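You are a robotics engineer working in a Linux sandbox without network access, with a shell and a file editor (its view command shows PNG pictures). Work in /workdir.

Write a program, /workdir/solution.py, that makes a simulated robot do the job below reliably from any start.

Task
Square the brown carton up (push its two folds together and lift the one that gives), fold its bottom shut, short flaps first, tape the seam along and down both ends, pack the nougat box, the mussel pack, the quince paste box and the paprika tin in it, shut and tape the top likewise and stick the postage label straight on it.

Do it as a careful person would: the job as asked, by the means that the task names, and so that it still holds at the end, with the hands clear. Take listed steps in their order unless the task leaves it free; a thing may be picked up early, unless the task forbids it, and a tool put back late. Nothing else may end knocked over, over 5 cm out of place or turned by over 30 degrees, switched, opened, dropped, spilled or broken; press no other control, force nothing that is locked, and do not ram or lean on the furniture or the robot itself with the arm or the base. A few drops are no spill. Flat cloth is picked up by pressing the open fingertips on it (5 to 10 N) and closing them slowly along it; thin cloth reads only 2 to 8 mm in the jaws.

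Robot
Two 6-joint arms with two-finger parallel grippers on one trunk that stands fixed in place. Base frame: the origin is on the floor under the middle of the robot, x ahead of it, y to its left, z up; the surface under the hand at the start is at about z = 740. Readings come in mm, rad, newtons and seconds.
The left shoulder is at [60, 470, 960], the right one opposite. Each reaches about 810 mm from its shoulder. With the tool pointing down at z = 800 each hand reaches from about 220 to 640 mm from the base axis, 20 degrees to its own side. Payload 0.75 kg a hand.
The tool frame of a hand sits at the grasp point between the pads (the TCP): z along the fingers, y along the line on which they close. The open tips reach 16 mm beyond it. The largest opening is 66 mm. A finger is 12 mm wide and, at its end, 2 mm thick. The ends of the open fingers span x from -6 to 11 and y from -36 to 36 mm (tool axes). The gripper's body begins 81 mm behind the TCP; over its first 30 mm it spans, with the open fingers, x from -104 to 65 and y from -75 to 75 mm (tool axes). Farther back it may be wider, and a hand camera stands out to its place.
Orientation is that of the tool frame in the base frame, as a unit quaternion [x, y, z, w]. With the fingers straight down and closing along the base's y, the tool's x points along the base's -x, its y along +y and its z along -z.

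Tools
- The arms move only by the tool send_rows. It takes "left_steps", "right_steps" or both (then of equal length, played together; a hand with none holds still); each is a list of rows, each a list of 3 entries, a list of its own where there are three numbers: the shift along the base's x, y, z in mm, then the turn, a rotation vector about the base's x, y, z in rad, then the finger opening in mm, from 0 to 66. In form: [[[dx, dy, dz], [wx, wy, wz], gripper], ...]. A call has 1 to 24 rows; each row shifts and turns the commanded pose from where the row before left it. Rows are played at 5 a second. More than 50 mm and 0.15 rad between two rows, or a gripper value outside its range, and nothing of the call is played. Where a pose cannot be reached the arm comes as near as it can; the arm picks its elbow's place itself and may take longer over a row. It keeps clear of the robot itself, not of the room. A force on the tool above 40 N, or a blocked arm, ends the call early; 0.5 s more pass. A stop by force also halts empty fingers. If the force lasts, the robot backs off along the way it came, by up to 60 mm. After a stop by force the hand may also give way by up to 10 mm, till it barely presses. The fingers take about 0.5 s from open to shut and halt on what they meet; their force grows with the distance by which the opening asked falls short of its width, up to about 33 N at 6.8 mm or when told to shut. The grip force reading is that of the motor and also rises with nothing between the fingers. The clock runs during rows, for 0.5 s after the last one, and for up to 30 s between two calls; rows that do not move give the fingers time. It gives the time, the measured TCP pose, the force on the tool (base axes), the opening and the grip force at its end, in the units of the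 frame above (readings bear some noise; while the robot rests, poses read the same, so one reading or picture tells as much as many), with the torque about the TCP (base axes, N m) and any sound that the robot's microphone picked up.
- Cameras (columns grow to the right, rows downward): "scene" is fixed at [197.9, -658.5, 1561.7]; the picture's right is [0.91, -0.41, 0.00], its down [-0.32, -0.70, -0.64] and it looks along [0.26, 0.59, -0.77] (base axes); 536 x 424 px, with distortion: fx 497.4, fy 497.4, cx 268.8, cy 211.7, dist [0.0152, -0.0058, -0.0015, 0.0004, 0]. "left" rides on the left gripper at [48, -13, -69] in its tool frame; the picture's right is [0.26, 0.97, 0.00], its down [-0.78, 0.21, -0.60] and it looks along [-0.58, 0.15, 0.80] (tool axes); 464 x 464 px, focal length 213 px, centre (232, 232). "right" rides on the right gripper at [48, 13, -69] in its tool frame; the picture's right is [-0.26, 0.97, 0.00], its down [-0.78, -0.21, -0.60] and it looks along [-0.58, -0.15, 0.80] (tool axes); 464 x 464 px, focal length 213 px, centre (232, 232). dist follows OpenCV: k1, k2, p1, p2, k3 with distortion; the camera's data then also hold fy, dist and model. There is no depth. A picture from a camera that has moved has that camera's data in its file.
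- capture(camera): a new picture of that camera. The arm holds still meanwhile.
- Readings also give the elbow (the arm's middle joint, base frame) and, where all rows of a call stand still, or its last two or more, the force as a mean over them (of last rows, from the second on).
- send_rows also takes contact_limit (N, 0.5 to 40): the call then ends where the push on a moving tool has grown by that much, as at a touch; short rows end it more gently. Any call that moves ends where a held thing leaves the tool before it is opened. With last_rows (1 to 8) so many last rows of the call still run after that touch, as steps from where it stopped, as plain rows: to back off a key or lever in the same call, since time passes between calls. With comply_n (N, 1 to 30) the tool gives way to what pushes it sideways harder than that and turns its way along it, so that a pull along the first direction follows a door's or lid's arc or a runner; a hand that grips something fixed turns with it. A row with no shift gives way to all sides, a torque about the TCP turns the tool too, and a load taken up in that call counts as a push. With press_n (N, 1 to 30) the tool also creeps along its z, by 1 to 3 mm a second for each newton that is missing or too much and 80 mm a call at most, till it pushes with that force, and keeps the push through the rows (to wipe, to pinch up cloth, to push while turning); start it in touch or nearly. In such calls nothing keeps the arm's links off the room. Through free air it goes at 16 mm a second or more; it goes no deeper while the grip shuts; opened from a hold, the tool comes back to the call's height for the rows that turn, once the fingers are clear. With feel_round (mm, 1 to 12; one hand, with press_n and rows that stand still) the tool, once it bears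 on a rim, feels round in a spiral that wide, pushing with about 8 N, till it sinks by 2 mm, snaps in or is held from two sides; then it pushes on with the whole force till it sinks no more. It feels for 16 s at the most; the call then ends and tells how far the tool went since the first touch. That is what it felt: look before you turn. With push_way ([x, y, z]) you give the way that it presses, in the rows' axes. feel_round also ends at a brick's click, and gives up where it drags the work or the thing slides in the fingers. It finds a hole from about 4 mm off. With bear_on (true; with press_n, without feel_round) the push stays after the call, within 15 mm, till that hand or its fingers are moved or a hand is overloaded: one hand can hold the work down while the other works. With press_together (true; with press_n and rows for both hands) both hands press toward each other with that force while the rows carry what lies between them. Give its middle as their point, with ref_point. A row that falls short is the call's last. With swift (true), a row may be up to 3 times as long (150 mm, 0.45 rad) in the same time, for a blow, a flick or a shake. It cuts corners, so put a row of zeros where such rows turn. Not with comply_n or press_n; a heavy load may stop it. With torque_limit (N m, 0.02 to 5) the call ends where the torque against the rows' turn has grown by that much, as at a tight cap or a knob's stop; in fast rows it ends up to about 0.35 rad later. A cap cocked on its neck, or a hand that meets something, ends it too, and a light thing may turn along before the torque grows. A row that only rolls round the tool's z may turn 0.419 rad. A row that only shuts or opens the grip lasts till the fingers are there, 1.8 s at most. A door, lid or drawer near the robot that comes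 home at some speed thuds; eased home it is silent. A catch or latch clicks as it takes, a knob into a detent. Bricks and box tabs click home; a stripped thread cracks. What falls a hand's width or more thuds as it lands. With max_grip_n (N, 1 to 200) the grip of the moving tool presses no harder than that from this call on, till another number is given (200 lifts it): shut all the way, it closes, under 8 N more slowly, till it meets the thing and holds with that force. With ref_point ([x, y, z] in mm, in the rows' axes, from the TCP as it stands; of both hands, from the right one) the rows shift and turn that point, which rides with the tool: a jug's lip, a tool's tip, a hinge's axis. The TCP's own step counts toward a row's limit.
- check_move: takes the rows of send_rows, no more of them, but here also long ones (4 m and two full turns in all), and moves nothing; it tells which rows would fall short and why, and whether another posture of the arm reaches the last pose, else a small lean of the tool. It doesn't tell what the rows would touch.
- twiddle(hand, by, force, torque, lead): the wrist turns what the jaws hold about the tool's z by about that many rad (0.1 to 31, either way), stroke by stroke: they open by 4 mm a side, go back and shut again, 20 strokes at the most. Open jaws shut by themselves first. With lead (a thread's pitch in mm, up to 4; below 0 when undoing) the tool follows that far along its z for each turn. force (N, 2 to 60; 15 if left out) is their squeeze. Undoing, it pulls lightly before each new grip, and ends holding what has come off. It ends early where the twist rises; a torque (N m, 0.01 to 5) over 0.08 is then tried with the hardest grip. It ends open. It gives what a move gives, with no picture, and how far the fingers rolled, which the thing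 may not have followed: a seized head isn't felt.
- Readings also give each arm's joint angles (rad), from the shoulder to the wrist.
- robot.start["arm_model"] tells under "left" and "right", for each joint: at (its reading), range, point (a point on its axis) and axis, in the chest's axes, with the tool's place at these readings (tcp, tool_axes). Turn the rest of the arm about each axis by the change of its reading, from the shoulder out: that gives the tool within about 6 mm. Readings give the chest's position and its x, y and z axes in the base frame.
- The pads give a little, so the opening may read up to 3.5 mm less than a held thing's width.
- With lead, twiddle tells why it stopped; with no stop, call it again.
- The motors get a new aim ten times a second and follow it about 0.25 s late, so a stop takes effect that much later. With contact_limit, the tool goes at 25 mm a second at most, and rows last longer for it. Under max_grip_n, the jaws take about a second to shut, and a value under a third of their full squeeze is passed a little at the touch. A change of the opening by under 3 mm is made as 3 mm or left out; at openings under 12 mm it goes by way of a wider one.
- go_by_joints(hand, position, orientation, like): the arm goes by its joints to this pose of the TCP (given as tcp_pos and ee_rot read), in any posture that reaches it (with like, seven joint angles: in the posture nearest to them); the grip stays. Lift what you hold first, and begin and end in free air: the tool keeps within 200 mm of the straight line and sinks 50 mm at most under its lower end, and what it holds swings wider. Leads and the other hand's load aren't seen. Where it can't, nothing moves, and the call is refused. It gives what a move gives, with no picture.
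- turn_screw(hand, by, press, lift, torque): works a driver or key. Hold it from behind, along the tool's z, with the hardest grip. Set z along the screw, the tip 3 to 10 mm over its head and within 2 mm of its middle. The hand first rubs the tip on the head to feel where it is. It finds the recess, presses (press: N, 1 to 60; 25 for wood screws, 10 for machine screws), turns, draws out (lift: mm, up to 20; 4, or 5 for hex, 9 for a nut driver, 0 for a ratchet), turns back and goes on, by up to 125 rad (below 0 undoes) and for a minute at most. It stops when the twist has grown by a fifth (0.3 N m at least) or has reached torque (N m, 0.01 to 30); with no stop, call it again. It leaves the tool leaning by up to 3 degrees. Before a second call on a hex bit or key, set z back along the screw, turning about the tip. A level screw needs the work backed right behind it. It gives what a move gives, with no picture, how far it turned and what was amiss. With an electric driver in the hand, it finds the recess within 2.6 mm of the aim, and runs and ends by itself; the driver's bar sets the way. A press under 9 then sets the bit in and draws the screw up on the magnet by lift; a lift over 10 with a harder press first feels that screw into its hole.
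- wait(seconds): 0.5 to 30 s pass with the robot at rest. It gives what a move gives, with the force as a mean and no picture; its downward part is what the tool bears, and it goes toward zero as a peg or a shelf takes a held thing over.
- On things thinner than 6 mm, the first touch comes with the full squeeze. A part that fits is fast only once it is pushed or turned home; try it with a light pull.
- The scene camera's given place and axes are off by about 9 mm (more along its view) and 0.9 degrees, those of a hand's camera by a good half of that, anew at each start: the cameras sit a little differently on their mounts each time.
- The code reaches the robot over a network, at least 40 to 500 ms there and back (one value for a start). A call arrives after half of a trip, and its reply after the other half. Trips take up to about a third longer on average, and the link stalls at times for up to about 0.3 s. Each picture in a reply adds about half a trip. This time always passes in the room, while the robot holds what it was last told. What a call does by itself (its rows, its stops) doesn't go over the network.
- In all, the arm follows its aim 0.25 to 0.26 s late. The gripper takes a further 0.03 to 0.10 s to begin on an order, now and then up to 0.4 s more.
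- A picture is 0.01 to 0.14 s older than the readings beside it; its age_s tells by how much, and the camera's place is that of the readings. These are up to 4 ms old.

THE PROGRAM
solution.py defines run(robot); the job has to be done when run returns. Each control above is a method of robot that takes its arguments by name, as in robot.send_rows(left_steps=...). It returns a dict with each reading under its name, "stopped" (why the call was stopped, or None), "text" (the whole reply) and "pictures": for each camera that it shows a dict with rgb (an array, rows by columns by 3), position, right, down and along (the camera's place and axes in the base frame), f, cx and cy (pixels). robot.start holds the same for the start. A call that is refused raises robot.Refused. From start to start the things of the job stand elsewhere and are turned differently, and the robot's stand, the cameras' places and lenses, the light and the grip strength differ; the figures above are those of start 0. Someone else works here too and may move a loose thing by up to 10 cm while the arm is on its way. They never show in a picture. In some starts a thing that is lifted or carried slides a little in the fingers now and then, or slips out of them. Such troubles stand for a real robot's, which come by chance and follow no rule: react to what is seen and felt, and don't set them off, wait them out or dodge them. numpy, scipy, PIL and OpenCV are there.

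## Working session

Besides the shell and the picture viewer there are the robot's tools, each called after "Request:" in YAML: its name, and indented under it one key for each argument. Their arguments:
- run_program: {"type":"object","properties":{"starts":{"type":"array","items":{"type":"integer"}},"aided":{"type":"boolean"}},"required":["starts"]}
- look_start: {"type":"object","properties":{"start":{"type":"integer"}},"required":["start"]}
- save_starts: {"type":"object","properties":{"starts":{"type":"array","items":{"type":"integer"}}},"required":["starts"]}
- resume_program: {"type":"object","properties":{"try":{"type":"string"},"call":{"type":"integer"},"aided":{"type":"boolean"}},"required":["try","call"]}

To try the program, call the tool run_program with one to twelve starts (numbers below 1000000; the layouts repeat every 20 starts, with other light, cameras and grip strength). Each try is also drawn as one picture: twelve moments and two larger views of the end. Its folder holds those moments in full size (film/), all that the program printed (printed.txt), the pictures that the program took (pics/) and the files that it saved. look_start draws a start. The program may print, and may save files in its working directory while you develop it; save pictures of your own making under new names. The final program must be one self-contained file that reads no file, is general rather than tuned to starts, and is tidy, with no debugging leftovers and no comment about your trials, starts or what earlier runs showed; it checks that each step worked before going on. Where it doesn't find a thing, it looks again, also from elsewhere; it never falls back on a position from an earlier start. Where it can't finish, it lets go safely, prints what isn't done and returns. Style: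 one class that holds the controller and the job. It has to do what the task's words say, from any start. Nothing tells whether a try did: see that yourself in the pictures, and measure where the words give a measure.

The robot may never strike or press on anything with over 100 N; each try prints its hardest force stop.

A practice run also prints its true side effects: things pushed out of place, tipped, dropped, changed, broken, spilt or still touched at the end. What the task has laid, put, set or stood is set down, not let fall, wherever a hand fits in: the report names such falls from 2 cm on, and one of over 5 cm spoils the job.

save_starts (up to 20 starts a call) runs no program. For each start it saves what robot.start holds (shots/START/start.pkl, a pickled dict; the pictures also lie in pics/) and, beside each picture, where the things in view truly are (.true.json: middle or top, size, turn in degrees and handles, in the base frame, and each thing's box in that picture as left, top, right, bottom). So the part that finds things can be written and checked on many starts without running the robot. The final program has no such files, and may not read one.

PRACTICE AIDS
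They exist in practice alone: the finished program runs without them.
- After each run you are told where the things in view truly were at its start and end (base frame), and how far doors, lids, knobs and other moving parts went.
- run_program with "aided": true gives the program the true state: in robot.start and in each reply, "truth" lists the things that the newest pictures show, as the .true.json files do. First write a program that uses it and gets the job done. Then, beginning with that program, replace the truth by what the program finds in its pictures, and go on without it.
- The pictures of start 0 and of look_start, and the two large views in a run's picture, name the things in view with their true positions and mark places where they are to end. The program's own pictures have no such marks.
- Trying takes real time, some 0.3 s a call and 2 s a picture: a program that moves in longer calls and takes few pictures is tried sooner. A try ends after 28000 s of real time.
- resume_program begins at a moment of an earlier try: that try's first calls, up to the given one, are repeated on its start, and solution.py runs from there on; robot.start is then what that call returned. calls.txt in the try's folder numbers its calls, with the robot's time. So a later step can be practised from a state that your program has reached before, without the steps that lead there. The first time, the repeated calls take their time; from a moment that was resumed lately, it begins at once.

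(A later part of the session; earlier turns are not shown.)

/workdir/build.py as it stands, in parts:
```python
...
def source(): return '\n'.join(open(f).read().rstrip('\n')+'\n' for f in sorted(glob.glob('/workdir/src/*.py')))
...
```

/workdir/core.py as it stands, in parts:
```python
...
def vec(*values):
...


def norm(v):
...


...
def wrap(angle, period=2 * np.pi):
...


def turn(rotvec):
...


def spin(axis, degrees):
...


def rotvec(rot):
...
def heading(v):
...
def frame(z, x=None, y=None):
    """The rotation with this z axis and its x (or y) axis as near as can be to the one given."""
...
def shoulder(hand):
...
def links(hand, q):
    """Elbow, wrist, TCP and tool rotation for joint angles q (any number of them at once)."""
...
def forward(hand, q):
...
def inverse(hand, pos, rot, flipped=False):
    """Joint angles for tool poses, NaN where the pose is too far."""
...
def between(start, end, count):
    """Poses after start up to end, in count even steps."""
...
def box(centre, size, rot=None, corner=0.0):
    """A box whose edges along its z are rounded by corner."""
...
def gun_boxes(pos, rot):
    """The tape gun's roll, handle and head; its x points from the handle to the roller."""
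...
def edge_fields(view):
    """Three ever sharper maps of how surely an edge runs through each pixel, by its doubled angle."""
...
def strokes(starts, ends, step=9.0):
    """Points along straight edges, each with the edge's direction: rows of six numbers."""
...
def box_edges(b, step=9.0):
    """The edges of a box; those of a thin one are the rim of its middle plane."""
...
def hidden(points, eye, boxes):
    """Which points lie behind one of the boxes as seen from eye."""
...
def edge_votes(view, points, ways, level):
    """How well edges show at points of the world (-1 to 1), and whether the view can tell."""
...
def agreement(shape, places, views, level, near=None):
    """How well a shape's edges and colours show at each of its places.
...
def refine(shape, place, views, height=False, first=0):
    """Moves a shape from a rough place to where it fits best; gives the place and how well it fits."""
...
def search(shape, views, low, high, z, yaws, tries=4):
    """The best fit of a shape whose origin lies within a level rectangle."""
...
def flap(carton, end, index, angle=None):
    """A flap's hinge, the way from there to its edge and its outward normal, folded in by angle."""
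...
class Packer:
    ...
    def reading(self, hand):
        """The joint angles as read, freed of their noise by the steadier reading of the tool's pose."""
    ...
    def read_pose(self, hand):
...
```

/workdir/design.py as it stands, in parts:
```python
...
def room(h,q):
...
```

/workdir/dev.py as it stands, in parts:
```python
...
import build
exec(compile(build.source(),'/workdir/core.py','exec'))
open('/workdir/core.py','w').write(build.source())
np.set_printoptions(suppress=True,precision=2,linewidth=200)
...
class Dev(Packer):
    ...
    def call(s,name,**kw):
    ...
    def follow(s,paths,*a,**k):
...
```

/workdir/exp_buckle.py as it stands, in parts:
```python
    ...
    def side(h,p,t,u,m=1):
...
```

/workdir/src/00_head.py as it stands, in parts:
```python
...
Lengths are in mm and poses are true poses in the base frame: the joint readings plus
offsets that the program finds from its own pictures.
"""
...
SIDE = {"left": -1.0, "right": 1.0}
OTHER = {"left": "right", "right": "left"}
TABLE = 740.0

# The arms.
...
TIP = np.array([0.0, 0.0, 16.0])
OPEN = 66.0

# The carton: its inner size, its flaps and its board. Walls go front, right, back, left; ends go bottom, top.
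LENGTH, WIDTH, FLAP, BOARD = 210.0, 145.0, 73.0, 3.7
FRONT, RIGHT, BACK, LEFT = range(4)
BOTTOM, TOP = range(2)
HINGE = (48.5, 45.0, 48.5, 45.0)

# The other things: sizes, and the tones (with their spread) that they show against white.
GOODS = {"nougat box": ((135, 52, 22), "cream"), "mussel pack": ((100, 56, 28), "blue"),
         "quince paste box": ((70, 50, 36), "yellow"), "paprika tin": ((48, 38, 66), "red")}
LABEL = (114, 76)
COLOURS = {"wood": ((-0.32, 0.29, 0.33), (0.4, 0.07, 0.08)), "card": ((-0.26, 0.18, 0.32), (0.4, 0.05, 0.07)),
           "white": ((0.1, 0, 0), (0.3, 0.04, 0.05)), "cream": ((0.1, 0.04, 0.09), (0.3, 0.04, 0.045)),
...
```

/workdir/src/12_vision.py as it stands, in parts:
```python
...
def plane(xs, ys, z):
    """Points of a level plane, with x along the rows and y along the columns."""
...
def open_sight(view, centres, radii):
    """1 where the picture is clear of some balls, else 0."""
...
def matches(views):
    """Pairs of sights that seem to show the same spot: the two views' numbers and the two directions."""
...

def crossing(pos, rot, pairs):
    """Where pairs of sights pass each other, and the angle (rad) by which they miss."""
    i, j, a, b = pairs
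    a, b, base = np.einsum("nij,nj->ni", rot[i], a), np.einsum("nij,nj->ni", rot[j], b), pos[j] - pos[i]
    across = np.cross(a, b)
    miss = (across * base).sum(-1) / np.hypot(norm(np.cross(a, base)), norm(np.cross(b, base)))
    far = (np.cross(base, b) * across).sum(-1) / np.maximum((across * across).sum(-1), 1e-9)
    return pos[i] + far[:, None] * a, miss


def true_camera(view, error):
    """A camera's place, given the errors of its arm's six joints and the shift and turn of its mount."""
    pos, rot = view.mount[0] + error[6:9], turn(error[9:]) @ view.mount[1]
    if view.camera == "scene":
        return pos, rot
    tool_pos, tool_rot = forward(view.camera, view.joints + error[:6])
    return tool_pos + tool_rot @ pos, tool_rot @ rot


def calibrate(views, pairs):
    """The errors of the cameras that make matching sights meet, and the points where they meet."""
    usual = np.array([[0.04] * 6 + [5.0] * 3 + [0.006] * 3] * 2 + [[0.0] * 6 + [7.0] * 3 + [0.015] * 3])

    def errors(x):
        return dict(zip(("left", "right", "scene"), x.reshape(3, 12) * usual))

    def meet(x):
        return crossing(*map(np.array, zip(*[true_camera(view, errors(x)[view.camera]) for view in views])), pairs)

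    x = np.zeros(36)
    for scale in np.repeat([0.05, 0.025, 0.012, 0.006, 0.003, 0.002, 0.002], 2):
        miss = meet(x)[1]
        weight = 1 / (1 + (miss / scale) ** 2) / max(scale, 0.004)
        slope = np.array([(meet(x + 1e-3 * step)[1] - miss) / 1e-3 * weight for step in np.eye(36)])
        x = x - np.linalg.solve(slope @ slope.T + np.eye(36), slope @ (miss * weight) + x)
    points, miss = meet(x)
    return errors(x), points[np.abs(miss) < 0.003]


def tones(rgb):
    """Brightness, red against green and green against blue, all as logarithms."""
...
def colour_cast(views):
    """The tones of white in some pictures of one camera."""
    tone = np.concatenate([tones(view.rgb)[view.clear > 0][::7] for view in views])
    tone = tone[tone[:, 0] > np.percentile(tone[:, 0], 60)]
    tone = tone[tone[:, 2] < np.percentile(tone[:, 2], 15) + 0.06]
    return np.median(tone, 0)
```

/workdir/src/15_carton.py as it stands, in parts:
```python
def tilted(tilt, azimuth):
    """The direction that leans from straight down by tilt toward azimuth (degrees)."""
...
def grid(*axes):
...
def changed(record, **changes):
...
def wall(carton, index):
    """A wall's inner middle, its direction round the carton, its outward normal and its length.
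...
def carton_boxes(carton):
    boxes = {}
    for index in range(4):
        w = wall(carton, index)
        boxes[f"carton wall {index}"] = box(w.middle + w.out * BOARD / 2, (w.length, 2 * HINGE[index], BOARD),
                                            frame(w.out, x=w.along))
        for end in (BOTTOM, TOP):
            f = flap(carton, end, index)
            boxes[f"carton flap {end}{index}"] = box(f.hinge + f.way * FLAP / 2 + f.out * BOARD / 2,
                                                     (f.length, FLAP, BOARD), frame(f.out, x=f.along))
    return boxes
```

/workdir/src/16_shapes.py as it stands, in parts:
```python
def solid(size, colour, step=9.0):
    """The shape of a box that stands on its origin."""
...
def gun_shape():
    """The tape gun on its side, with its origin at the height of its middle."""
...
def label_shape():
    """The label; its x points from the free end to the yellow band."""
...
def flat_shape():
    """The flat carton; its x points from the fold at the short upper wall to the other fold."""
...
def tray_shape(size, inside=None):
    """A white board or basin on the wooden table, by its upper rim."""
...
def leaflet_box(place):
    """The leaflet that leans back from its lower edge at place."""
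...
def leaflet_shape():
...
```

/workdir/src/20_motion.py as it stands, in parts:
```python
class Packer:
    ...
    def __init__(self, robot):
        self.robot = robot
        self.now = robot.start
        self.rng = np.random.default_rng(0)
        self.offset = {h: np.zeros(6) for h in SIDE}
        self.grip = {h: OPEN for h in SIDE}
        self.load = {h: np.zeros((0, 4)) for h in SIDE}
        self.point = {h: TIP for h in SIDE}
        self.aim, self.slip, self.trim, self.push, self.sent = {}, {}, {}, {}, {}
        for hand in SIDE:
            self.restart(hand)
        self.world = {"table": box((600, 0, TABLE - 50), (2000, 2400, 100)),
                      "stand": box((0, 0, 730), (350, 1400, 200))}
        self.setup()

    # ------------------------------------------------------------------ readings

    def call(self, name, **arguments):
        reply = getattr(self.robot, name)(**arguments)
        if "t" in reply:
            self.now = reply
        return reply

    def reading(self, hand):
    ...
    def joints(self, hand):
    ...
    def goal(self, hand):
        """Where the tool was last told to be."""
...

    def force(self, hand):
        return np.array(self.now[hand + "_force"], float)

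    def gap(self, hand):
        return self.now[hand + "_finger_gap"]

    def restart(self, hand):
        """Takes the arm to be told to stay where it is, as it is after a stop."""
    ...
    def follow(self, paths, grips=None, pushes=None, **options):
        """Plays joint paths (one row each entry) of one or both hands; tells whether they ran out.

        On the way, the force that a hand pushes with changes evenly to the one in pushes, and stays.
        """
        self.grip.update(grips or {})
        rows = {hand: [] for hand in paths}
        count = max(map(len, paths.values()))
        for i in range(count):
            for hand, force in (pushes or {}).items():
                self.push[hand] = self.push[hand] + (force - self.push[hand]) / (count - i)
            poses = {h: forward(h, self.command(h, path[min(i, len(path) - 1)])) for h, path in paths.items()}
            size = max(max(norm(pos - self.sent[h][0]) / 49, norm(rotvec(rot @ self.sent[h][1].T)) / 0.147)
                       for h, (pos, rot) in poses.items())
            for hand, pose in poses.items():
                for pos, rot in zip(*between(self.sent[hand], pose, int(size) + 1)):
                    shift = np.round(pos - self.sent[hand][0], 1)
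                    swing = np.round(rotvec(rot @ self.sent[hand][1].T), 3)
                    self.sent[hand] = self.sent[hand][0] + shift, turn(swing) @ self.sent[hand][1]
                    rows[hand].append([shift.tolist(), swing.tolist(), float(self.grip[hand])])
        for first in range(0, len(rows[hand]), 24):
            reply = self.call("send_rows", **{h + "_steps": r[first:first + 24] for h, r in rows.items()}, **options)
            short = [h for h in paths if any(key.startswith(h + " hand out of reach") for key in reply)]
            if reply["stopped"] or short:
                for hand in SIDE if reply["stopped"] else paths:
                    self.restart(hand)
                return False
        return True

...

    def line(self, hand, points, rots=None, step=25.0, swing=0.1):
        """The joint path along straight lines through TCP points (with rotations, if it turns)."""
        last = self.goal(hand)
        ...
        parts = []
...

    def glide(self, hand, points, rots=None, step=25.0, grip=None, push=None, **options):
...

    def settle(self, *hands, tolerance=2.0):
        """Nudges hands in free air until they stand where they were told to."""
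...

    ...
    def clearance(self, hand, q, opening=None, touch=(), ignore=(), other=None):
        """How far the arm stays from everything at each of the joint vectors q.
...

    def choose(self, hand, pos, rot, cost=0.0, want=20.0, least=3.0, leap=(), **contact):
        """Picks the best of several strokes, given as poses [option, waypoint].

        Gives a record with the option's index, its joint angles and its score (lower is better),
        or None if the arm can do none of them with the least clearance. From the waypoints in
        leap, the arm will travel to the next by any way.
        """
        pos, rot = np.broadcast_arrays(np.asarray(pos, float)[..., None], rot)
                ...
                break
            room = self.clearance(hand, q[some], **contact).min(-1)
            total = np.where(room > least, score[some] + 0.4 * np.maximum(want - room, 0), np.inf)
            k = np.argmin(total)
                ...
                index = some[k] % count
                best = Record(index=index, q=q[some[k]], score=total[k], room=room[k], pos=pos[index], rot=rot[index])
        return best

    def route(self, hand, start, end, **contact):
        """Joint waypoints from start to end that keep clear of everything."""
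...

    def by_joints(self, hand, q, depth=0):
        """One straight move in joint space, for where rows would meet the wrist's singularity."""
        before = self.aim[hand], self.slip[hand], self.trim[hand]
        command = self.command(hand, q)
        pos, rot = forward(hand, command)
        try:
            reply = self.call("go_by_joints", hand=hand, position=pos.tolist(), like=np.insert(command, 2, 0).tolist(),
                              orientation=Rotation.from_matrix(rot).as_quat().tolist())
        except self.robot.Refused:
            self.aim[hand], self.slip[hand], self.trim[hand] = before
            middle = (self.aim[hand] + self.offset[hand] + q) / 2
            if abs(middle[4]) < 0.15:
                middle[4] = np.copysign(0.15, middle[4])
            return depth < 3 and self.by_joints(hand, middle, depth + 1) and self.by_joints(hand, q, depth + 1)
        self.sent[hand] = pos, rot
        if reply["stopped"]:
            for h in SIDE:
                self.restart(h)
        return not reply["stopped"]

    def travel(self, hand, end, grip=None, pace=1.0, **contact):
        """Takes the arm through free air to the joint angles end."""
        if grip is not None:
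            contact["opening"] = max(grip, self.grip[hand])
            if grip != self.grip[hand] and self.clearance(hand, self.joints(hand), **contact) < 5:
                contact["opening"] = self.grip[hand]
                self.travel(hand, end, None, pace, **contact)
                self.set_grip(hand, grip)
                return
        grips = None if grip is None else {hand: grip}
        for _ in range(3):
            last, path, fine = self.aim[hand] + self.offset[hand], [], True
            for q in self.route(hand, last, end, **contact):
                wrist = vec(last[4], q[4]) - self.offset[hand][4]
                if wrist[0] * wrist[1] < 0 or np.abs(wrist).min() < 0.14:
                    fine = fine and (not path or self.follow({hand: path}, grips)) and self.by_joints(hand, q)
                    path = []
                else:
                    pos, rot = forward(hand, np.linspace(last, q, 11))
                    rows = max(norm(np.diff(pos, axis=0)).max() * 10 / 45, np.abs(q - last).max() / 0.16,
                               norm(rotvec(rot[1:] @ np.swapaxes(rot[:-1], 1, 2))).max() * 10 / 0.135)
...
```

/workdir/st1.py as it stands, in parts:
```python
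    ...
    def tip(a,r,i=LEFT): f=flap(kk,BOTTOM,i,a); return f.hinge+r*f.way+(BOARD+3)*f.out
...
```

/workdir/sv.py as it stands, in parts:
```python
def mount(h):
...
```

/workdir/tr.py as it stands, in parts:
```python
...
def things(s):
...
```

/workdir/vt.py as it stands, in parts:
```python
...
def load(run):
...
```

```bash
cd /workdir
mkdir -p old; cp -r src old/src_ctx5; cp dev.py old/dev5.py; mv an?.py exp_buckle.py lay.py lib.py t1.py t2.py t3.py t4.py tr.py cam.py design.py st1.py st2.py st3.py stiff.pkl old/
python3 - <<'E'
import re
p='/workdir/src/20_motion.py'; s=open(p).read()
a=s.index("        self.world = {"); b=s.index("    # ------------------------------------------------------------------ readings")
s=s[:a]+'''        self.table, self.table_edge = TABLE, 0.0
        self.world = {"stand": box((0, 0, 730), (350, 1400, 200))}
        self.errors = {camera: np.zeros(12) for camera in CAMERAS}
        self.mount, self.white, self.things, self.held = {}, {}, {}, {}
        self.carton = None
        self.heard = ""

'''+s[b:]
s=s.replace('''            self.now = reply
        return reply''','''            self.now = reply
            self.heard += str(reply.get("heard", ""))
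        return reply''')
s=s.replace('''    def gap(self, hand):''','''    def tip(self, hand):
        """Where the point that the hand works with is."""
        pos, rot = self.pose(hand)
        return pos + rot @ self.point[hand]

    def gap(self, hand):''')
s=s.replace('''    def force(self, hand):
        return np.array(self.now[hand + "_force"], float)

''','')
s=s.replace('''"""Plays joint paths (one row each entry) of one or both hands; tells whether they ran out.''','''"""Plays joint paths (one row each entry) of one or both hands.''')
s=s.replace('''                    self.restart(hand)
                return False
        return True

    def solve''','''                    self.restart(hand)
                raise RuntimeError(reply["stopped"] or f"the {short[0]} hand fell short")

    def solve''')
a=s.index("    def line(self"); b=s.index("    def settle(self")
s=s[:a]+'''    def glide(self, ways, step=25.0, **options):
        """Moves hands in step with each other along straight lines through their lists of poses."""
        last, paths = {hand: self.goal(hand) for hand in ways}, {hand: [] for hand in ways}
        for poses in zip(*ways.values()):
            poses = dict(zip(ways, poses))
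            count = max(max(norm(pos - last[h][0]) / step, norm(rotvec(rot @ last[h][1].T)) / 0.1, 1)
                        for h, (pos, rot) in poses.items())
            for hand, pose in poses.items():
                paths[hand] += list(self.solve(hand, *between(last[hand], pose, int(np.ceil(count - 1e-6)))))
            last = poses
        self.follow(paths, **options)

    def trace(self, strokes, marks, step=25.0, **options):
        """Moves hands through some waypoints of their strokes."""
        self.glide({s.hand: [(s.pos[j], s.rot[j]) for j in marks] for s in strokes}, step, **options)

    def shift(self, hand, *moves, step=25.0, **options):
        pos, rot = self.goal(hand)
        self.glide({hand: [(pos + move, rot) for move in np.cumsum(moves, 0)]}, step, **options)

    def press(self, pushes, rows=4):
        """Changes the forces that hands push with where they are."""
        self.follow({h: [self.aim[h] + self.offset[h]] * rows for h in pushes}, pushes=pushes)

    def set_grip(self, hand, opening, rows=3, **options):
        self.follow({hand: [self.aim[hand] + self.offset[hand]] * rows}, {hand: opening}, **options)

'''+s[b:]
s=s.replace('''        Gives a record with the option's index, its joint angles and its score (lower is better),
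        or None if the arm can do none of them with the least clearance. From the waypoints in
        leap, the arm will travel to the next by any way.
''','''        Gives a record with the option's index, its poses, its joint angles and its score (lower is
        better). From the waypoints in leap, the arm will travel to the next by any way.
''')
s=s.replace('''            room = self.clearance(hand, q[some], **contact).min(-1)
''','''            room = self.clearance(hand, q[some], opening, touch, ignore + ("arm",)).min(-1)
''')
s=s.replace("least=3.0, leap=(), **contact):","least=3.0, leap=(), opening=OPEN, touch=(), ignore=()):")
s=s.replace('''                best = Record(index=index, q=q[some[k]], score=total[k], room=room[k], pos=pos[index], rot=rot[index])
        return best
''','''                best = Record(hand=hand, index=index, q=q[some[k]], pos=pos[index].copy(), rot=rot[index],
                              score=total[k], room=room[k], opening=opening)
        if not best:
            raise RuntimeError(f"the {hand} hand cannot get there")
        return best
''')
s=s.replace("def choose(self, hand, pos, rot, cost=0.0, want=20.0, least=3.0, leap=(), opening=OPEN, touch=(), ignore=()):","def choose(self, hand, pos, rot, cost=0.0, want=20.0, least=3.0, leap=(), opening=OPEN, touch=(), ignore=()):")
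a=s.index("    def by_joints(self")
s=s[:a]+'''    def by_joints(self, hand, q, depth=0):
        """One straight move in joint space, for where rows would meet the wrist's singularity."""
        before = self.aim[hand], self.slip[hand], self.trim[hand]
        command = self.command(hand, q)
        pos, rot = forward(hand, command)
        try:
            reply = self.call("go_by_joints", hand=hand, position=pos.tolist(), like=np.insert(command, 2, 0).tolist(),
                              orientation=Rotation.from_matrix(rot).as_quat().tolist())
        except self.robot.Refused as refusal:
            self.aim[hand], self.slip[hand], self.trim[hand] = before
            if depth == 3:
                raise RuntimeError(str(refusal)) from refusal
            middle = (self.aim[hand] + self.offset[hand] + q) / 2
            if abs(middle[4]) < 0.15:
                middle[4] = np.copysign(0.15, middle[4])
            self.by_joints(hand, middle, depth + 1)
            self.by_joints(hand, q, depth + 1)
            return
        self.sent[hand] = pos, rot
        if reply["stopped"]:
            for h in SIDE:
                self.restart(h)
            raise RuntimeError(reply["stopped"])

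    def pass_through(self, hand, waypoints, grips, pace):
        last, path = self.aim[hand] + self.offset[hand], []
        for q in waypoints:
            wrist = vec(last[4], q[4]) - self.offset[hand][4]
            if wrist[0] * wrist[1] < 0 or np.abs(wrist).min() < 0.14:
                if path:
                    self.follow({hand: path}, grips)
                self.by_joints(hand, q)
                path = []
            else:
                pos, rot = forward(hand, np.linspace(last, q, 11))
                rows = max(norm(np.diff(pos, axis=0)).max() * 10 / 45, np.abs(q - last).max() / 0.16,
                           norm(rotvec(rot[1:] @ np.swapaxes(rot[:-1], 1, 2))).max() * 10 / 0.135)
                path += list(np.linspace(last, q, int(rows / pace) + 2)[1:])
            last = q
        self.follow({hand: path + [last]}, grips)
        if np.abs(self.joints(hand) - last).max() > 0.1:
            self.restart(hand)
            raise RuntimeError(f"the {hand} arm did not arrive")

    def travel(self, hand, end, grip=None, pace=1.0):
        """Takes the arm through free air to the joint angles end."""
        grip = self.grip[hand] if grip is None else grip
        if grip != self.grip[hand] and self.clearance(hand, self.joints(hand), OPEN) < 5:
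            self.travel(hand, end, None, pace)
            self.set_grip(hand, grip)
            return
        for tries_left in (2, 1, 0):
            waypoints = self.route(hand, self.aim[hand] + self.offset[hand], end, opening=max(grip, self.grip[hand]))
            try:
                self.pass_through(hand, waypoints, {hand: grip}, pace)
                return
            except RuntimeError:
                if not tries_left or (hand in self.held and self.gap(hand) < 10):
                    raise

    def rest(self, hand):
        self.travel(hand, inverse(hand, vec(280, -520 * SIDE[hand], 1050), frame(-Z, x=-X)))

    def begin(self, *strokes, busy=(), pace=1.0):
        """Takes hands to the starts of their strokes; an arm that is in the way, and not busy, makes room."""
        for stroke in strokes:
            other = OTHER[stroke.hand]
            way = stroke.q if len(strokes) == 1 else stroke.q[:1]
            if other not in busy and self.clearance(stroke.hand, way, ignore=tuple(self.world)).min() < 25:
                self.rest(other)
            self.travel(stroke.hand, stroke.q[0], None if stroke.hand in self.held else stroke.opening, pace)
            busy += (stroke.hand,)
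'''
open(p,'w').write(s)
p='/workdir/src/00_head.py'; s=open(p).read()
s=s.replace('TABLE = 740.0\n','CAMERAS = ("left", "right", "scene")\nTABLE = 740.0\n')
s=s.replace('''OPEN = 66.0
''','''OPEN = 66.0

# The first look round: where each hand's camera goes, the spot of the table it looks at, and its roll.
SURVEY = {"left": [(350, 0, 1000, 450, 200, 0), (300, 400, 1050, 400, 150, -30), (300, 0, 1000, 400, -200, -30),
                   (330, 100, 1120, 560, 0, 0), (380, 50, 1000, 400, -150, 150), (350, 50, 1000, 400, 200, 150),
                   (380, 220, 1120, 450, 100, 120), (500, 350, 1000, 450, 200, 30), (250, 100, 1000, 450, 200, 90),
                   (330, 250, 1150, 480, 150, 0)],
          "right": [(350, 0, 1000, 450, -200, 0), (400, -150, 1000, 500, 50, 30), (350, -100, 1000, 400, 100, 150),
                    (350, -150, 1000, 500, 0, -120), (250, -350, 1000, 450, -450, 120),
                    (500, -400, 1050, 400, -200, -90), (480, -300, 1000, 400, -500, -90),
                    (250, -600, 1050, 450, -500, 30), (330, -450, 1130, 500, -400, -60), (330, -200, 1130, 520, -200, 0)]}
''')
s=s.replace("HINGE = (48.5, 45.0, 48.5, 45.0)\n","HINGE = (48.5, 45.0, 48.5, 45.0)\nHALF_LONG, HALF_WIDE = LENGTH / 2 + BOARD, WIDTH / 2 + BOARD\n")
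s=s.replace('LABEL = (114, 76)\n','LABEL, FEEDER, TRAY = (114, 76), (112, 120, 75), 8.0\nGUN_GRIP, ROLLER = np.array([-52.0, -18.0, -9.0]), np.array([141.5, -50.5, 0.0])\n')
open(p,'w').write(s)
p='/workdir/src/12_vision.py'; s=open(p).read()
s=s.replace('zip(("left", "right", "scene"), x','zip(CAMERAS, x')
open(p,'w').write(s)
p='/workdir/src/15_carton.py'; s=open(p).read()
s=s.replace('''box(f.hinge + f.way * FLAP / 2 + f.out * BOARD / 2,''','''box(f.hinge + f.way * FLAP / 2 + w.out * BOARD / 2,''')
s+='''

def carton_points(carton, step=30.0):
    return np.vstack([box_edges(b, step)[:, :3] for b in carton_boxes(carton).values()])


def turned(carton, rot, centre=None):
    """The carton turned about its middle, or about another point."""
    centre = carton.pos if centre is None else centre
    return changed(carton, pos=centre + rot @ (carton.pos - centre), rot=rot @ carton.rot)


def set_on(carton, height):
    """The carton with its lowest point at a height."""
    lowest = min(b.centre[2] - np.abs(b.rot[2]) @ b.half for b in carton_boxes(carton).values())
    return changed(carton, pos=carton.pos + (height - lowest) * Z)


def put_at(carton, x, y, yaw):
    """The carton moved over the table, with its long walls along yaw or the reverse, whichever is nearer."""
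    rot = spin(Z, wrap(yaw - heading(carton.rot[:, 0]), 180)) @ carton.rot
    return changed(carton, pos=vec(x, y, carton.pos[2]), rot=rot)


def on_the_way(start, end, part):
    return changed(turned(start, turn(part * rotvec(end.rot @ start.rot.T))), pos=start.pos + part * (end.pos - start.pos))


def folded(carton, end, angles):
    """The carton with some flaps of one end at other angles."""
    flaps = carton.flaps.copy()
    flaps[end, list(angles)] = list(angles.values())
    return changed(carton, flaps=flaps)


def upper_end(carton):
    return TOP if carton.rot[2, 1] > 0 else BOTTOM


def lid(carton):
    """The middle of a standing carton's upper face, the seam's way ahead, and the way to its left."""
    ahead = carton.rot[:, 0] * np.sign(carton.rot[0, 0])
    return carton.pos + Z * (HINGE[FRONT] + BOARD), ahead, np.cross(Z, ahead)


def long_sides(carton):
    """The long wall on each hand's side."""
    left = FRONT if wall(carton, FRONT).out @ lid(carton)[2] > 0 else BACK
    return {"left": left, "right": 2 - left}


def tool_options(tilts, azimuths):
    """Tool rotations that lean toward azimuths, either way up, with the tilt, azimuth and roll of each."""
    tilt, azimuth, roll = grid(tilts, azimuths, [0, 180])
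    return frame(tilted(tilt, azimuth), x=-Z) @ spin(Z, roll), tilt, azimuth, roll


def touching(point, normal, rot, gap=0.0):
    """The TCP where the fingertips touch a face at point."""
    corners = np.array([(x, y * (gap / 2 + 2), 0) for x in (-6, 7) for y in (-1, 1)])
    return point - rot @ TIP + normal * np.max(-(normal @ rot) @ corners.T, -1)[..., None]


def on_flap(f, side, rot, reach=52.0):
    """The TCP where shut fingers meet a flap's outer (side 1) or inner face, with their tips or their flank."""
    normal, fingers = side * f.out, rot[..., 2]
    slope = np.minimum(np.arctan2(-fingers @ normal, -fingers @ f.way) - np.radians(22), 0)[..., None]
    edge = f.hinge + f.out * BOARD * (side > 0) + FLAP * f.way
    return touching(edge - (FLAP - reach) * (f.way * np.cos(slope) + normal * np.sin(slope)), normal, rot)


def astride(f, skew, roll):
    """Tool rotations with the fingers on both sides of a flap, skewed in its plane."""
    skew = np.radians(skew)[:, None]
    return frame(f.along * np.sin(skew) - f.way * np.cos(skew), y=f.out) @ spin(Z, roll)
'''
open(p,'w').write(s)
E
grep -n "feeder" -A3 <(python3 - <<'E'
exec(open('/workdir/vt.py').read())
for s in (0,5,6,9):
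    V,T=load('08[012]_start%d'%s); print(T['label feeder'],T['postage label'])
E
) | cut -c1-700
```

```text
1:{'name': 'label feeder', 'centre': [553.0, 120.0, 785.0], 'size': [120.0, 118.0, 75.0], 'yaw': -89.0, 'tilt': 0, 'foot_top_z': [748.0, 823.0]} {'name': 'postage label', 'centre': [527.0, 120.0, 823.0], 'size': [76.0, 114.0, 0.0], 'yaw': -89.0, 'tilt': 0, 'foot_top_z': [822.0, 824.0]}
2:{'name': 'label feeder', 'centre': [433.0, -17.0, 785.0], 'size': [120.0, 118.0, 75.0], 'yaw': 172.0, 'tilt': 0, 'foot_top_z': [748.0, 823.0]} {'name': 'postage label', 'centre': [437.0, 8.0, 823.0], 'size': [76.0, 114.0, 0.0], 'yaw': 172.0, 'tilt': 0, 'foot_top_z': [822.0, 824.0]}
3:{'name': 'label feeder', 'centre': [346.0, 206.0, 785.0], 'size': [120.0, 118.0, 75.0], 'yaw': 85.0, 'tilt': 0, 'foot_top_z': [748.0, 823.0]} {'name': 'postage label', 'centre': [372.0, 203.0, 823.0], 'size': [76.0, 114.0, 0.0], 'yaw': 85.0, 'tilt': 0, 'foot_top_z': [822.0, 824.0]}
4:{'name': 'label feeder', 'centre': [463.0, 323.0, 785.0], 'size': [120.0, 118.0, 75.0], 'yaw': -13.0, 'tilt': 0, 'foot_top_z': [748.0, 823.0]} {'name': 'postage label', 'centre': [457.0, 297.0, 823.0], 'size': [76.0, 114.0, 0.0], 'yaw': -13.0, 'tilt': 0, 'foot_top_z': [822.0, 824.0]}
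```

```bash
cd /workdir; sed -i 's/(114, 76), (112, 120, 75), 8.0/(114, 76), (118, 120, 75), 8.0/' src/00_head.py
cat > src/17_fit.py <<'E'


def carton_shape(carton):
    """The edges of a carton as it is folded, with its origin below its middle at zero height."""
    boxes = carton_boxes(changed(carton, pos=carton.pos * Z))
    edges = [box_edges(b, 12) for name, b in boxes.items() if "wall" in name]
    edges += [flap_edges(changed(carton, pos=carton.pos * Z), end, index) for end in (BOTTOM, TOP) for index in range(4)]
    return Record(boxes=list(boxes.values()), edges=np.vstack(edges), spots=np.zeros((0, 9)))


def flap_edges(carton, end, index, angle=None):
    f = flap(carton, end, index, angle)
    root = f.hinge + wall(carton, index).out * BOARD / 2 + np.outer((-0.5, 0.5), f.along * f.length)
    edge = root + FLAP * f.way
    return strokes([root[0], edge[0], edge[1]], [edge[0], edge[1], root[1]], 9)


def fit_flap(carton, end, index, views, span):
    """The angle at which a flap's edges show best, near the one it is thought to have."""
    angles = carton.flaps[end, index] + np.arange(-span, span + 1, 3.0)
    edges = np.array([flap_edges(carton, end, index, angle) for angle in angles])
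    others = [b for name, b in carton_boxes(carton).items() if name != f"carton flap {end}{index}"]
    total = np.zeros(len(angles))
    for view in views:
        votes, known = edge_votes(view, edges[..., :3], edges[..., 3:], 1)
        total += ((votes - 0.15 * known) * ~hidden(edges[..., :3], view.pos, others)).mean(-1)
    return angles[np.argmax(total - 0.001 * np.abs(angles - carton.flaps[end, index]))]


def fit_carton(guess, views, reach=24.0, swing=12.0, loose=(), shear=0.0):
    """The carton that fits the views best near a guess, and how well it fits.

    The flaps of the ends in loose may stand at other angles than guessed, and the folds may be
    off by up to shear degrees.
    """
    def at(carton, place):
        return changed(turned(carton, spin(Z, place[3])), pos=place[:3] + carton.pos * Z)

    def polish(carton, first):
        fit = refine(carton_shape(carton), vec(*carton.pos[:2], 0, 0), views, first=first)
        return changed(at(carton, fit.place), score=fit.edge)

    def sheared(carton, by):
        lowest = carton_points(carton)[:, 2].min()
        carton = changed(carton, angle=carton.angle + by)
        carton = turned(carton, spin(Z, by / 3 * carton.rot[2, 1]))
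        return changed(carton, pos=carton.pos + (lowest - carton_points(carton)[:, 2].min()) * Z)

    shifts, starts = np.arange(-reach, reach + 1, 8.0), []
    places = np.column_stack(grid(guess.pos[0] + shifts, guess.pos[1] + shifts, [0], np.arange(-swing, swing + 1, 4.0)))
    for by in np.arange(-(shear // 10), shear // 10 + 1) * 10:
        carton = sheared(guess, by)
        shape = carton_shape(carton)
        shape.edges = shape.edges[::3]
        edge = agreement(shape, places, views, 0, vec(*guess.pos[:2], 0, 0))[0]
        for _ in range(3):
            place = places[np.argmax(edge)]
            starts.append((edge.max(), at(carton, place)))
            edge[(norm(places[:, :2] - place[:2]) < 14) & (np.abs(places[:, 3] - place[3]) < 9)] = -1
    fits = []
    for _, carton in sorted(starts, key=lambda start: -start[0])[:3]:
        carton = polish(carton, 0)
        for span, step in ((60, 4.0), (15, 1.5)):
            for end in loose:
                carton = folded(carton, end, {i: fit_flap(carton, end, i, views, span) for i in range(4)})
            carton = max([polish(sheared(carton, by), 1) for by in ((0, -step, step) if shear else (0,))],
                         key=lambda fit: fit.score)
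        fits.append(carton)
    return max(fits, key=lambda fit: fit.score)
E
cat > src/30_eyes.py <<'E'
    # ------------------------------------------------------------------ looking

    def view(self, camera, picture):
        """A picture with its camera's data, and with the parts that show the robot's arms marked."""
        focal, centre = vec(picture["f"], picture.get("fy", picture["f"])), vec(picture["cx"], picture["cy"])
        pos, rot = vec(*picture["position"]), np.column_stack([picture[axis] for axis in ("right", "down", "along")])
        view = Record(camera=camera, rgb=picture["rgb"], focal=focal, centre=centre, mount=(pos, rot))
        inside = np.ones(view.rgb.shape[:2], np.float32)
        if "dist" in picture:
            lens = np.array([[focal[0], 0, centre[0]], [0, focal[1], centre[1]], [0, 0, 1]]), vec(*picture["dist"])
            view.rgb, inside = cv2.undistort(view.rgb, *lens), cv2.erode(cv2.undistort(inside, *lens), np.ones((7, 7)))
        if camera in SIDE:
            tool_pos, tool_rot = self.read_pose(camera)
            view.mount, view.joints = ((pos - tool_pos) @ tool_rot, tool_rot.T @ rot), self.reading(camera)
        view.pos, view.rot = true_camera(view, self.errors[camera])
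        balls = []
        for hand in SIDE:
            centres, radii, _ = self.balls(hand, self.joints(hand), self.gap(hand))
            upper_arm = np.linspace(shoulder(hand), links(hand, self.joints(hand))[0], 8)
            balls += [np.column_stack([centres, 1.05 * radii + 3]), np.insert(upper_arm, 3, 55, axis=1)]
        balls = np.vstack(balls)
        view.clear = open_sight(view, balls[:, :3], balls[:, 3]) * (inside > 0.99)
        return self.develop(view) if self.white else view

    def develop(self, view):
        view.pos, view.rot = true_camera(view, self.errors[view.camera])
        view.tone = tones(view.rgb) - self.white[view.camera]
        view.edges = edge_fields(view)
        return view

    def snapshot(self, camera):
        return self.view(camera, self.call("capture", camera=camera)["pictures"][camera])

    def camera_poses(self, hand, eye, rot):
        """The tool poses that put a hand's camera at places."""
        rot = rot @ self.mount[hand][1].T
        return eye - rot @ self.mount[hand][0], rot

    def peek(self, hand, target, azimuth, elevation=55.0, distance=300.0):
        """Takes a picture of target from about that side of it and that far off."""
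        aside, higher, roll = grid([-40, -20, 0, 20, 40], [-12, 0, 12, 24], np.arange(0, 360, 30))
        ways = tilted(np.maximum(90 - elevation - higher, 5), azimuth + aside + 180)
        rot = frame(ways, x=np.cross(ways, Z)) @ spin(Z, roll) @ spin(-X, 16)
        pos, rot = self.camera_poses(hand, target - distance * ways, rot)
        stroke = self.choose(hand, pos[:, None], rot[:, None], np.abs(aside) / 30 + np.abs(higher) / 15, 40, 15)
        self.begin(stroke, busy=tuple(h for h in SIDE if self.push[h].any()))
        return self.snapshot(hand)

    def look(self, target, attempt=0, hands=SIDE, distance=300.0):
        """Pictures of a place from the hands that are free and can get there, and from the scene camera."""
        views = []
        for hand in hands:
            if hand not in self.held and not self.push[hand].any():
                azimuth = 180 + SIDE[hand] * (55, 100, 20)[attempt % 3]
                try:
                    views.append(self.peek(hand, target, azimuth, (55, 62, 70)[attempt % 3], distance))
                except RuntimeError:
                    continue
        return views + [self.snapshot("scene")]

    def survey(self):
        """Looks all over the table, and learns from the pictures how the joints and the cameras are off."""
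        self.world["unknown table"] = box((600, 0, TABLE + 40), (2000, 2400, 170))
        self.world["unknown back"] = box((800, 0, TABLE + 110), (400, 2400, 330))
        for hand in SIDE:
            self.mount[hand] = self.view(hand, self.robot.start["pictures"][hand]).mount
            self.by_joints(hand, self.joints(hand))
        self.rest("right")
        views = []
        for hand in SIDE:
            for *eye, x, y, roll in SURVEY[hand]:
                rot = frame(vec(x, y, TABLE) - eye, y=-X) @ spin(Z, roll)
                self.travel(hand, inverse(hand, *self.camera_poses(hand, vec(*eye), rot)))
                views.append(self.snapshot(hand))
            self.rest(hand)
        views.append(self.snapshot("scene"))
        self.errors = calibrate(views, matches(views))
        self.offset = {hand: self.errors[hand][:6] for hand in SIDE}
        self.white = {camera: colour_cast([v for v in views if v.camera == camera]) for camera in CAMERAS}
        del self.world["unknown table"], self.world["unknown back"]
        self.map_table([self.develop(view) for view in views])

    def map_table(self, views):
        """Finds everything on the table."""
        def find(shape, low, high, z, yaws, tries=4):
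            return search(shape, views, low, high, self.table + z, np.arange(*yaws), tries)

        shapes = {name: solid(*GOODS[name]) for name in GOODS}
        fits = {name: find(shape, (180, -250), (720, 500), TRAY, (0, 180, 15)) for name, shape in shapes.items()}
        heights = [refine(shapes[name], fit.place, views, True, 1).place[2] - TRAY for name, fit in fits.items()]
        shapes["label"], shapes["gun"] = label_shape(), gun_shape()
        fits["label"] = find(shapes["label"], (180, -250), (720, 500), TRAY + FEEDER[2], (0, 360, 12))
        heights += [refine(shapes["label"], fits["label"].place, views, True, 1).place[2] - TRAY - FEEDER[2]] * 2
        fits["gun"] = find(shapes["gun"], (250, -850), (680, -250), TRAY + 29, (0, 360, 10))
        self.table = np.median(heights)
        self.world["table"] = box((600, 0, self.table - 50), (2000, 2400, 100))
        for name, fit in fits.items():
            fit = refine(shapes[name], fit.place + (self.table - TABLE) * vec(0, 0, 1, 0), views, first=1)
            self.note(name, shapes[name], fit)
        middle = np.mean([self.things[name].place[:2] for name in (*GOODS, "label")], 0)
        for name, size, near in (("board of goods", (235, 330, TRAY), middle),
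                                 ("board of gun", (330, 160, TRAY), self.things["gun"].place[:2])):
            place = find(tray_shape(size), near - 60, near + 60, 0, (0, 180, 6), 8).place
            self.world[name] = box(place[:3] + TRAY / 2 * Z, size, spin(Z, place[3]))
        basin = find(tray_shape((220, 300, 70), "yellow"), (600, -600), (950, 500), 0, (-30, 30, 6))
        if basin.edge > 0.25:
            for name, size in (("basin", (225, 305, 75)), ("basin cloth", (170, 200, 120))):
                self.world[name] = box(basin.place[:3] + size[2] / 2 * Z, size, spin(Z, basin.place[3]))
        leaflet = find(leaflet_shape(), (480, -600), (850, 300), 0, (-30, 30, 5))
        if leaflet.edge > 0.3:
            self.world["leaflet"] = leaflet_box(leaflet.place)
        self.table_edge = find(table_edge_shape(), (100, -200), (400, -199), 0, (0, 1)).place[0]
        self.place_flat(find(flat_shape(), (250, -550), (680, 150), 0, (0, 360, 6)))

    def note(self, name, shape, fit):
        """Records where a thing is."""
        self.things[name] = Record(shape=shape, place=fit.place, sure=fit.edge > 0.42 and fit.colour > 0.2)
        pos, rot = fit.place[:3], spin(Z, fit.place[3])
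        if name == "gun":
            self.world.update(gun_boxes(pos, rot))
        elif name == "label":
            self.world["feeder"] = box(pos + rot @ vec(26, 0, -FEEDER[2] / 2), FEEDER, rot)
            self.world["label"] = box(pos, (*LABEL, 1), rot)
        else:
            self.world[name] = box(pos + shape.boxes[0].centre, 2 * shape.boxes[0].half, rot)

    def spot(self, name, views):
        """Finds a thing again in some views, where it was or not far off; gives how far it has moved, or None."""
        thing = self.things[name]
        fit = refine(thing.shape, thing.place, views)
        if fit.edge < 0.5 or fit.colour < 0.2:
            near = thing.place[:2]
            other = search(thing.shape, views, near - 130, near + 130, thing.place[2], np.arange(0, 360, 12))
            fit = max(fit, other, key=lambda fit: fit.score)
        if fit.edge < 0.42 or fit.colour < 0.2:
            return None
        self.note(name, thing.shape, fit)
        return norm(fit.place[:2] - thing.place[:2]) + abs(wrap(fit.place[3] - thing.place[3], 180))

    def find_again(self, name):
        """Looks for a thing from one side after another until it is found."""
        views = []
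        for attempt in range(3):
            views += self.look(self.things[name].place[:3], attempt)
            if self.spot(name, views) is not None:
                return
        raise RuntimeError(f"the {name} is not to be found")

    def imagine(self, carton):
        self.world.update(carton_boxes(carton))

    def believe(self, carton):
        self.carton = carton
        self.imagine(carton)

    def place_flat(self, fit):
        self.believe(Record(pos=fit.place[:3] + BOARD * Z, rot=spin(Z, fit.place[3]), angle=0.0, flaps=np.zeros((2, 4))))

    def see_flat(self):
        """Finds the carton while it lies flat; tells whether it does."""
        near, views = self.carton.pos[:2], []
        for attempt in range(2):
            views += self.look(vec(*near, self.table), attempt, distance=340)
            yaws = heading(self.carton.rot[:, 0]) + np.arange(-48, 49, 6)
            fit = search(flat_shape(), views, near - 130, near + 130, self.table, yaws)
            if fit.edge > 0.45 and fit.colour > 0.5:
                self.place_flat(fit)
                return True
        return False

    def see_carton(self, *guesses, **freedom):
        """Finds the carton, which should be much like one of the guesses, and most likely the first."""
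        guesses = [set_on(guess, self.table) for guess in guesses or [self.carton]]
        self.believe(guesses[0])
        views = []
        for attempt, (reach, swing) in enumerate(((24, 12), (64, 28), (128, 44))):
            views += self.look(self.carton.pos + 30 * Z, attempt, distance=320)
            carton = self.match_carton(guesses, views, reach=reach, swing=swing, **freedom)
            if carton.score > 0.3:
                self.believe(carton)
                return carton
        raise RuntimeError("the carton is not to be found")

    @staticmethod
    def match_carton(guesses, views, **freedom):
        return max((fit_carton(guess, views, **freedom) for guess in guesses), key=lambda fit: fit.score)
E
cat >> src/16_shapes.py <<'E'


def table_edge_shape():
    return Record(boxes=[], edges=strokes([(0, -400, 0)], [(0, 400, 0)], 20),
                  spots=spots("wood", [10], np.linspace(-400, 400, 15), 0))
E
python3 - <<'E'
p='/workdir/src/12_vision.py'; s=open(p).read()
s=s.replace('''    points, miss = meet(x)
    return errors(x), points[np.abs(miss) < 0.003]''','''    return errors(x)''').replace('"""The errors of the cameras that make matching sights meet, and the points where they meet."""','"""The errors of the cameras that make matching sights meet."""')
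a=s.index("def crossing"); b=s.index("def true_camera")
s=s[:a]+'''def misses(pos, rot, pairs):
    """The angles (rad) by which pairs of sights miss each other."""
    i, j, a, b = pairs
    a, b, base = np.einsum("nij,nj->ni", rot[i], a), np.einsum("nij,nj->ni", rot[j], b), pos[j] - pos[i]
    return (np.cross(a, b) * base).sum(-1) / np.hypot(norm(np.cross(a, base)), norm(np.cross(b, base)))


'''+s[b:]
s=s.replace("def meet(x):\n        return crossing(","def miss_at(x):\n        return misses(").replace("miss = meet(x)[1]","miss = miss_at(x)").replace("meet(x + 1e-3 * step)[1]","miss_at(x + 1e-3 * step)")
s=s.replace("return np.median(tone, 0)","return np.median(tone, 0).astype(np.float32)")
open(p,'w').write(s)
E
```

```text
(no output)
```

```bash
cd /workdir; ls runs | sed -n 26,42p | tr '\n' ' '; echo; cut -c1-150 runs/036*/log.txt | head -42; python3 - <<'E'
exec(open('/workdir/old/dev5.py').read().replace("exec(compile(build.source(),'/workdir/core.py','exec'))","exec(open('/workdir/core.py').read())").replace("open('/workdir/core.py','w').write(build.source())",""))
P,E,pts=pickle.load(open('/workdir/v/cal6.pkl','rb'))
for h,p,t in (('left',vec(440,20,756),-102),('right',vec(365,-350,762),78)):
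    R=frame(tilted(28,t),x=-Z*0-tilted(90,t)); q=inverse(h,p,R); r=q-np.radians(DQS[6][h]); print(h,np.degrees(E[h][:6]),forward(h,r+E[h][:6])[0]-p)
E
```

```text
026_start6 027_start6 028_start6 029_start6 030_start6 031_start6 032_start6 033_start11 033_start23 033_start6 034_start6 035_start6 036_start6 037_start6 038_start6 039_start6 040_start6 
     th 2.0 c 431 -200 746 u [ 0. -1.  0.] a [1. 0. 0.] 0 . 0 0 | 0 . . 0
     th 2.0 c 411 -168 746 u [-0.17 -0.98  0.  ] a [ 0.98 -0.17  0.  ] 0 . 0 0 | 0 . 0 0
[13]  l 449 34 758 e 2 1 6 F -10 9 10 | r 377 -367 760 e 1 -2 0 F -7 -2 4
[14]  r 377 -365 760 e 1 1 0 F -6 0 3
[15]  r 376 -365 759 e 0 1 -0 F 3 3 3
[16]  r 374 -366 760 e -2 -0 -0 F 7 1 -7
[17]  r 383 -337 759 e 1 -7 -1 F -13 -16 19
[18]  r 382 -328 773 e -1 -6 -3 F -3 -8 -8
[19]  r 385 -326 782 e -0 -14 -5 F -5 -19 -7
     th 10.6 c 424 -144 757 u [-0.17 -0.99 -0.01] a [ 0.99 -0.17  0.  ] 0 . 0 0 | 0 . 0 0
[21]  l 456 41 758 e 9 10 -1 F 6 4 -8 | r 386 -315 817 e 0 -5 -3 F -1 -7 -7
[22]  l 454 34 758 e 10 12 -1 F 3 8 9 | r 387 -313 849 e 1 -6 -2 F 0 -7 -5
[23]  l 447 10 758 e 5 6 -1 F -8 13 6 | r 386 -308 870 e -1 -3 -2 F -1 -3 -8
[24]  l 448 -10 758 e 11 11 0 F -10 21 10 | r 391 -304 884 e 3 -5 5 F -1 -7 2
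  STOPPED stopped in row 5 (left hand): the force on the tool passed its limit at 40 N (the readings are from after the 
[25]  l 451 -11 757 e 0 0 0 F 0 0 2 | r 398 -293 891 e 0 0 0 F 4 1 1
[26]  l 449 -30 767 e 16 9 11 F -8 18 6 | r 409 -239 904 e 12 4 27 F -4 -4 21
     th 103.7 c 430 -140 825 u [-0.25 -0.96 -0.09] a [ 0.97 -0.25  0.  ] . -0 0 0 | . -0 0 0
[28]  l 443 -35 766 e 9 1 8 F 1 4 -7 | r 398 -282 903 e 8 3 26 F 4 1 16
     th 86.3 c 421 -163 823 u [-0.22 -0.97 -0.08] a [ 0.98 -0.22 -0.  ] 0 -0 0 0 | . -0 0 0
[30]  l 444 -36 768 e 10 0 11 F 8 -2 -8 | r 391 -324 891 e 7 -2 22 F -0 -6 16
     th 69.2 c 416 -184 818 u [-0.21 -0.97 -0.08] a [ 0.98 -0.21 -0.01] 0 -0 0 0 | . -0 0 0
[32]  l 445 -37 769 e 10 -0 12 F 9 -2 -8 | r 380 -369 856 e 4 -4 8 F 2 -6 10
     th 45.5 c 411 -207 800 u [-0.2  -0.98 -0.08] a [ 0.98 -0.2   0.  ] 0 -0 0 0 | 1 . 0 0
[34]  l 451 20 861 e 6 -4 14 F 12 -10 -6 | r 374 -388 942 e 2 -0 5 F 0 0 -7
     th 41.8 c 410 -204 792 u [-0.2  -0.98 -0.  ] a [ 0.98 -0.2   0.  ] . 0 0 0 | . -0 0 0
CK open call 36 t 50.2
left [ 0.02 -0.23  0.05 -1.37 -0.09 -0.79] [3.74 3.99 3.47]
right [ 0.35  0.08 -0.28  0.41 -1.38 -0.95] [ 7.09  3.04 -0.23]
```

```bash
cd /workdir; cut -c1-150 runs/038*/log.txt | head -22; cut -c1-150 runs/056*/log.txt | head -30
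```

```text
loaded /workdir/runs/036_start6/ck_50.20.pkl
     th 41.8 c 410 -204 792 u [-0.2  -0.98  0.  ] a [ 0.98 -0.2   0.  ] . 0 0 0 | . -0 0 0
opt 0 -15 40 10.463020466044327 7.592815974029459 [[ 1.39  0.31  2.13 -0.88  1.27  0.68]
 [ 1.28  0.38  2.19 -0.99  1.15  0.74]
 [ 0.65  0.47  1.21 -0.17  1.66 -0.72]]
[41]  r 289 -234 845 e 1 -1 3 F 0 2 5 gap 54.9
[42]  r 290 -235 845 e 2 -2 3 F -1 -2 5 gap 3.1
     th 2.0 c 403 -185 784 u [-0.22 -0.98  0.  ] a [ 0.92 -0.2  -0.34] 0 0 -14 0 | . 1 -1 .
[44]  r 294 -215 975 e 1 1 2 F -0 2 -6 gap 2.4
     th 35.9 c 350 -166 857 u [-0.2  -0.98  0.  ] a [ 0.69 -0.14 -0.71] 0 0 -4 0 | . 1 -1 .
   want 361 -175 856 [ 0.85 -0.18 -0.5 ]
[46]  r 311 -200 995 e 1 0 3 F -5 -10 -2 gap 2.4
     th 40.7 c 342 -150 868 u [-0.19 -0.98 -0.  ] a [ 0.55 -0.11 -0.83] 0 0 -3 0 | . 1 -1 .
   want 334 -150 869 [ 0.49 -0.1  -0.87]
[48]  r 398 -218 993 e 1 0 5 F -8 -9 -1 gap 2.4
     th 37.4 c 386 -158 868 u [-0.19 -0.98 -0.  ] a [ 0.2  -0.04 -0.98] 0 0 -1 0 | . 1 -1 .
   want 379 -160 868 [ 0.17 -0.04 -0.98]
[50]  r 440 -227 982 e 2 -1 6 F -10 -9 -2 gap 2.4
     th 35.8 c 408 -163 862 u [-0.19 -0.98 -0.  ] a [ 0.01  0.   -1.  ] 0 0 -0 0 | . 1 -1 .
   want 400 -164 862 [ 0. -0. -1.]
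CK stood call 52 t 68.7
loaded /workdir/runs/049_start6/ck_169.00.pkl
     th 79.7 c 383 -151 861 u [-1.  0. -0.] a [ 0. -0. -1.] -1 18 -1 -1 | . . 0 .
crease -15 0 0 0 room 18 66 66 66 66 66 66 66 66 66 60 45 32 66 66 66
     th 87.3 c 388 -160 863 u [-1.    0.05 -0.01] a [ 0.01 -0.   -1.  ] -1 100 -2 -1 | -0 -1 2 .
[154]  r 286 -136 877 e 2 1 2 F 2 -0 7 gap 30.1
     th 86.0 c 383 -159 863 u [-1.    0.06 -0.02] a [ 0.02 -0.   -1.  ] -1 148 -2 . | 0 -1 1 .
    free th 87.3 c 376 -157 861 u [-1.    0.07  0.  ] a [-0.  0. -1.] -1 98 -2 -1 | . -1 . .
   tight: carton flap 02 10 @8 (51 13 -84); carton flap 00 16 @9 (-78 0 -120)
crease 0 0 0 180 room 10 66 66 66 66 66 66 66 66 66 60 45 32 66 66 66
     th 87.6 c 373 -156 861 u [-1.    0.07 -0.  ] a [ 0.  0. -1.] -1 86 -2 104 | 1 . 0 -1
[169]  r 475 -163 878 e -1 -0 3 F -15 -8 2 gap 30.1
     th 87.5 c 372 -158 862 u [-1.    0.06  0.01] a [-0.01  0.   -1.  ] -1 86 -2 148 | 1 . 1 -1
    free th 87.3 c 381 -157 861 u [-1.    0.06 -0.  ] a [ 0. -0. -1.] -1 86 -2 90 | . . . -1
CK creased call 175 t 212.4
   tight: carton flap 02 1 @3 (-95 15 -107); carton flap 03 17 @9 (-11 7 -15)
sweep 0 0 90 room 1
[180]  r 389 -79 987 e 0 2 7 F 10 8 2 gap 0.0
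     th 87.3 c 381 -158 861 u [-1.    0.06 -0.  ] a [ 0. -0. -1.] 2 86 -2 90 | 0 . . -1
[182]  r 387 -98 986 e -1 4 13 F 8 9 6 gap 0.0
     th 87.3 c 380 -169 861 u [-1.    0.05 -0.  ] a [ 0.  0. -1.] 8 86 -2 88 | -2 . . -1
[184]  r 386 -124 985 e -1 6 33 F 4 5 26 gap 0.0
     th 87.3 c 379 -188 859 u [-1.    0.05  0.  ] a [ 0.    0.02 -1.  ] 11 86 -0 88 | -4 . . .
[186]  r 385 -133 929 e -1 0 1 F -8 -8 1 gap 0.0
     th 87.3 c 379 -206 861 u [-1.    0.06 -0.  ] a [ 0.  0. -1.] 34 86 -2 89 | -1 -1 . -1
[188]  r 387 -123 916 e 0 3 11 F -9 -7 9 gap 0.0
     th 87.3 c 379 -205 864 u [-1.    0.06  0.  ] a [-0.   -0.03 -1.  ] 25 86 -2 88 | -0 -1 . -1
    free th 87.3 c 379 -210 861 u [-1.    0.06 -0.  ] a [ 0. -0. -1.] 25 86 -2 88 | -0 . . -1
CK three call 192 t 233.0
sweep 0 0 90 room 12
[196]  r 370 -287 986 e -0 -0 6 F -9 -9 10 gap 0.0
```

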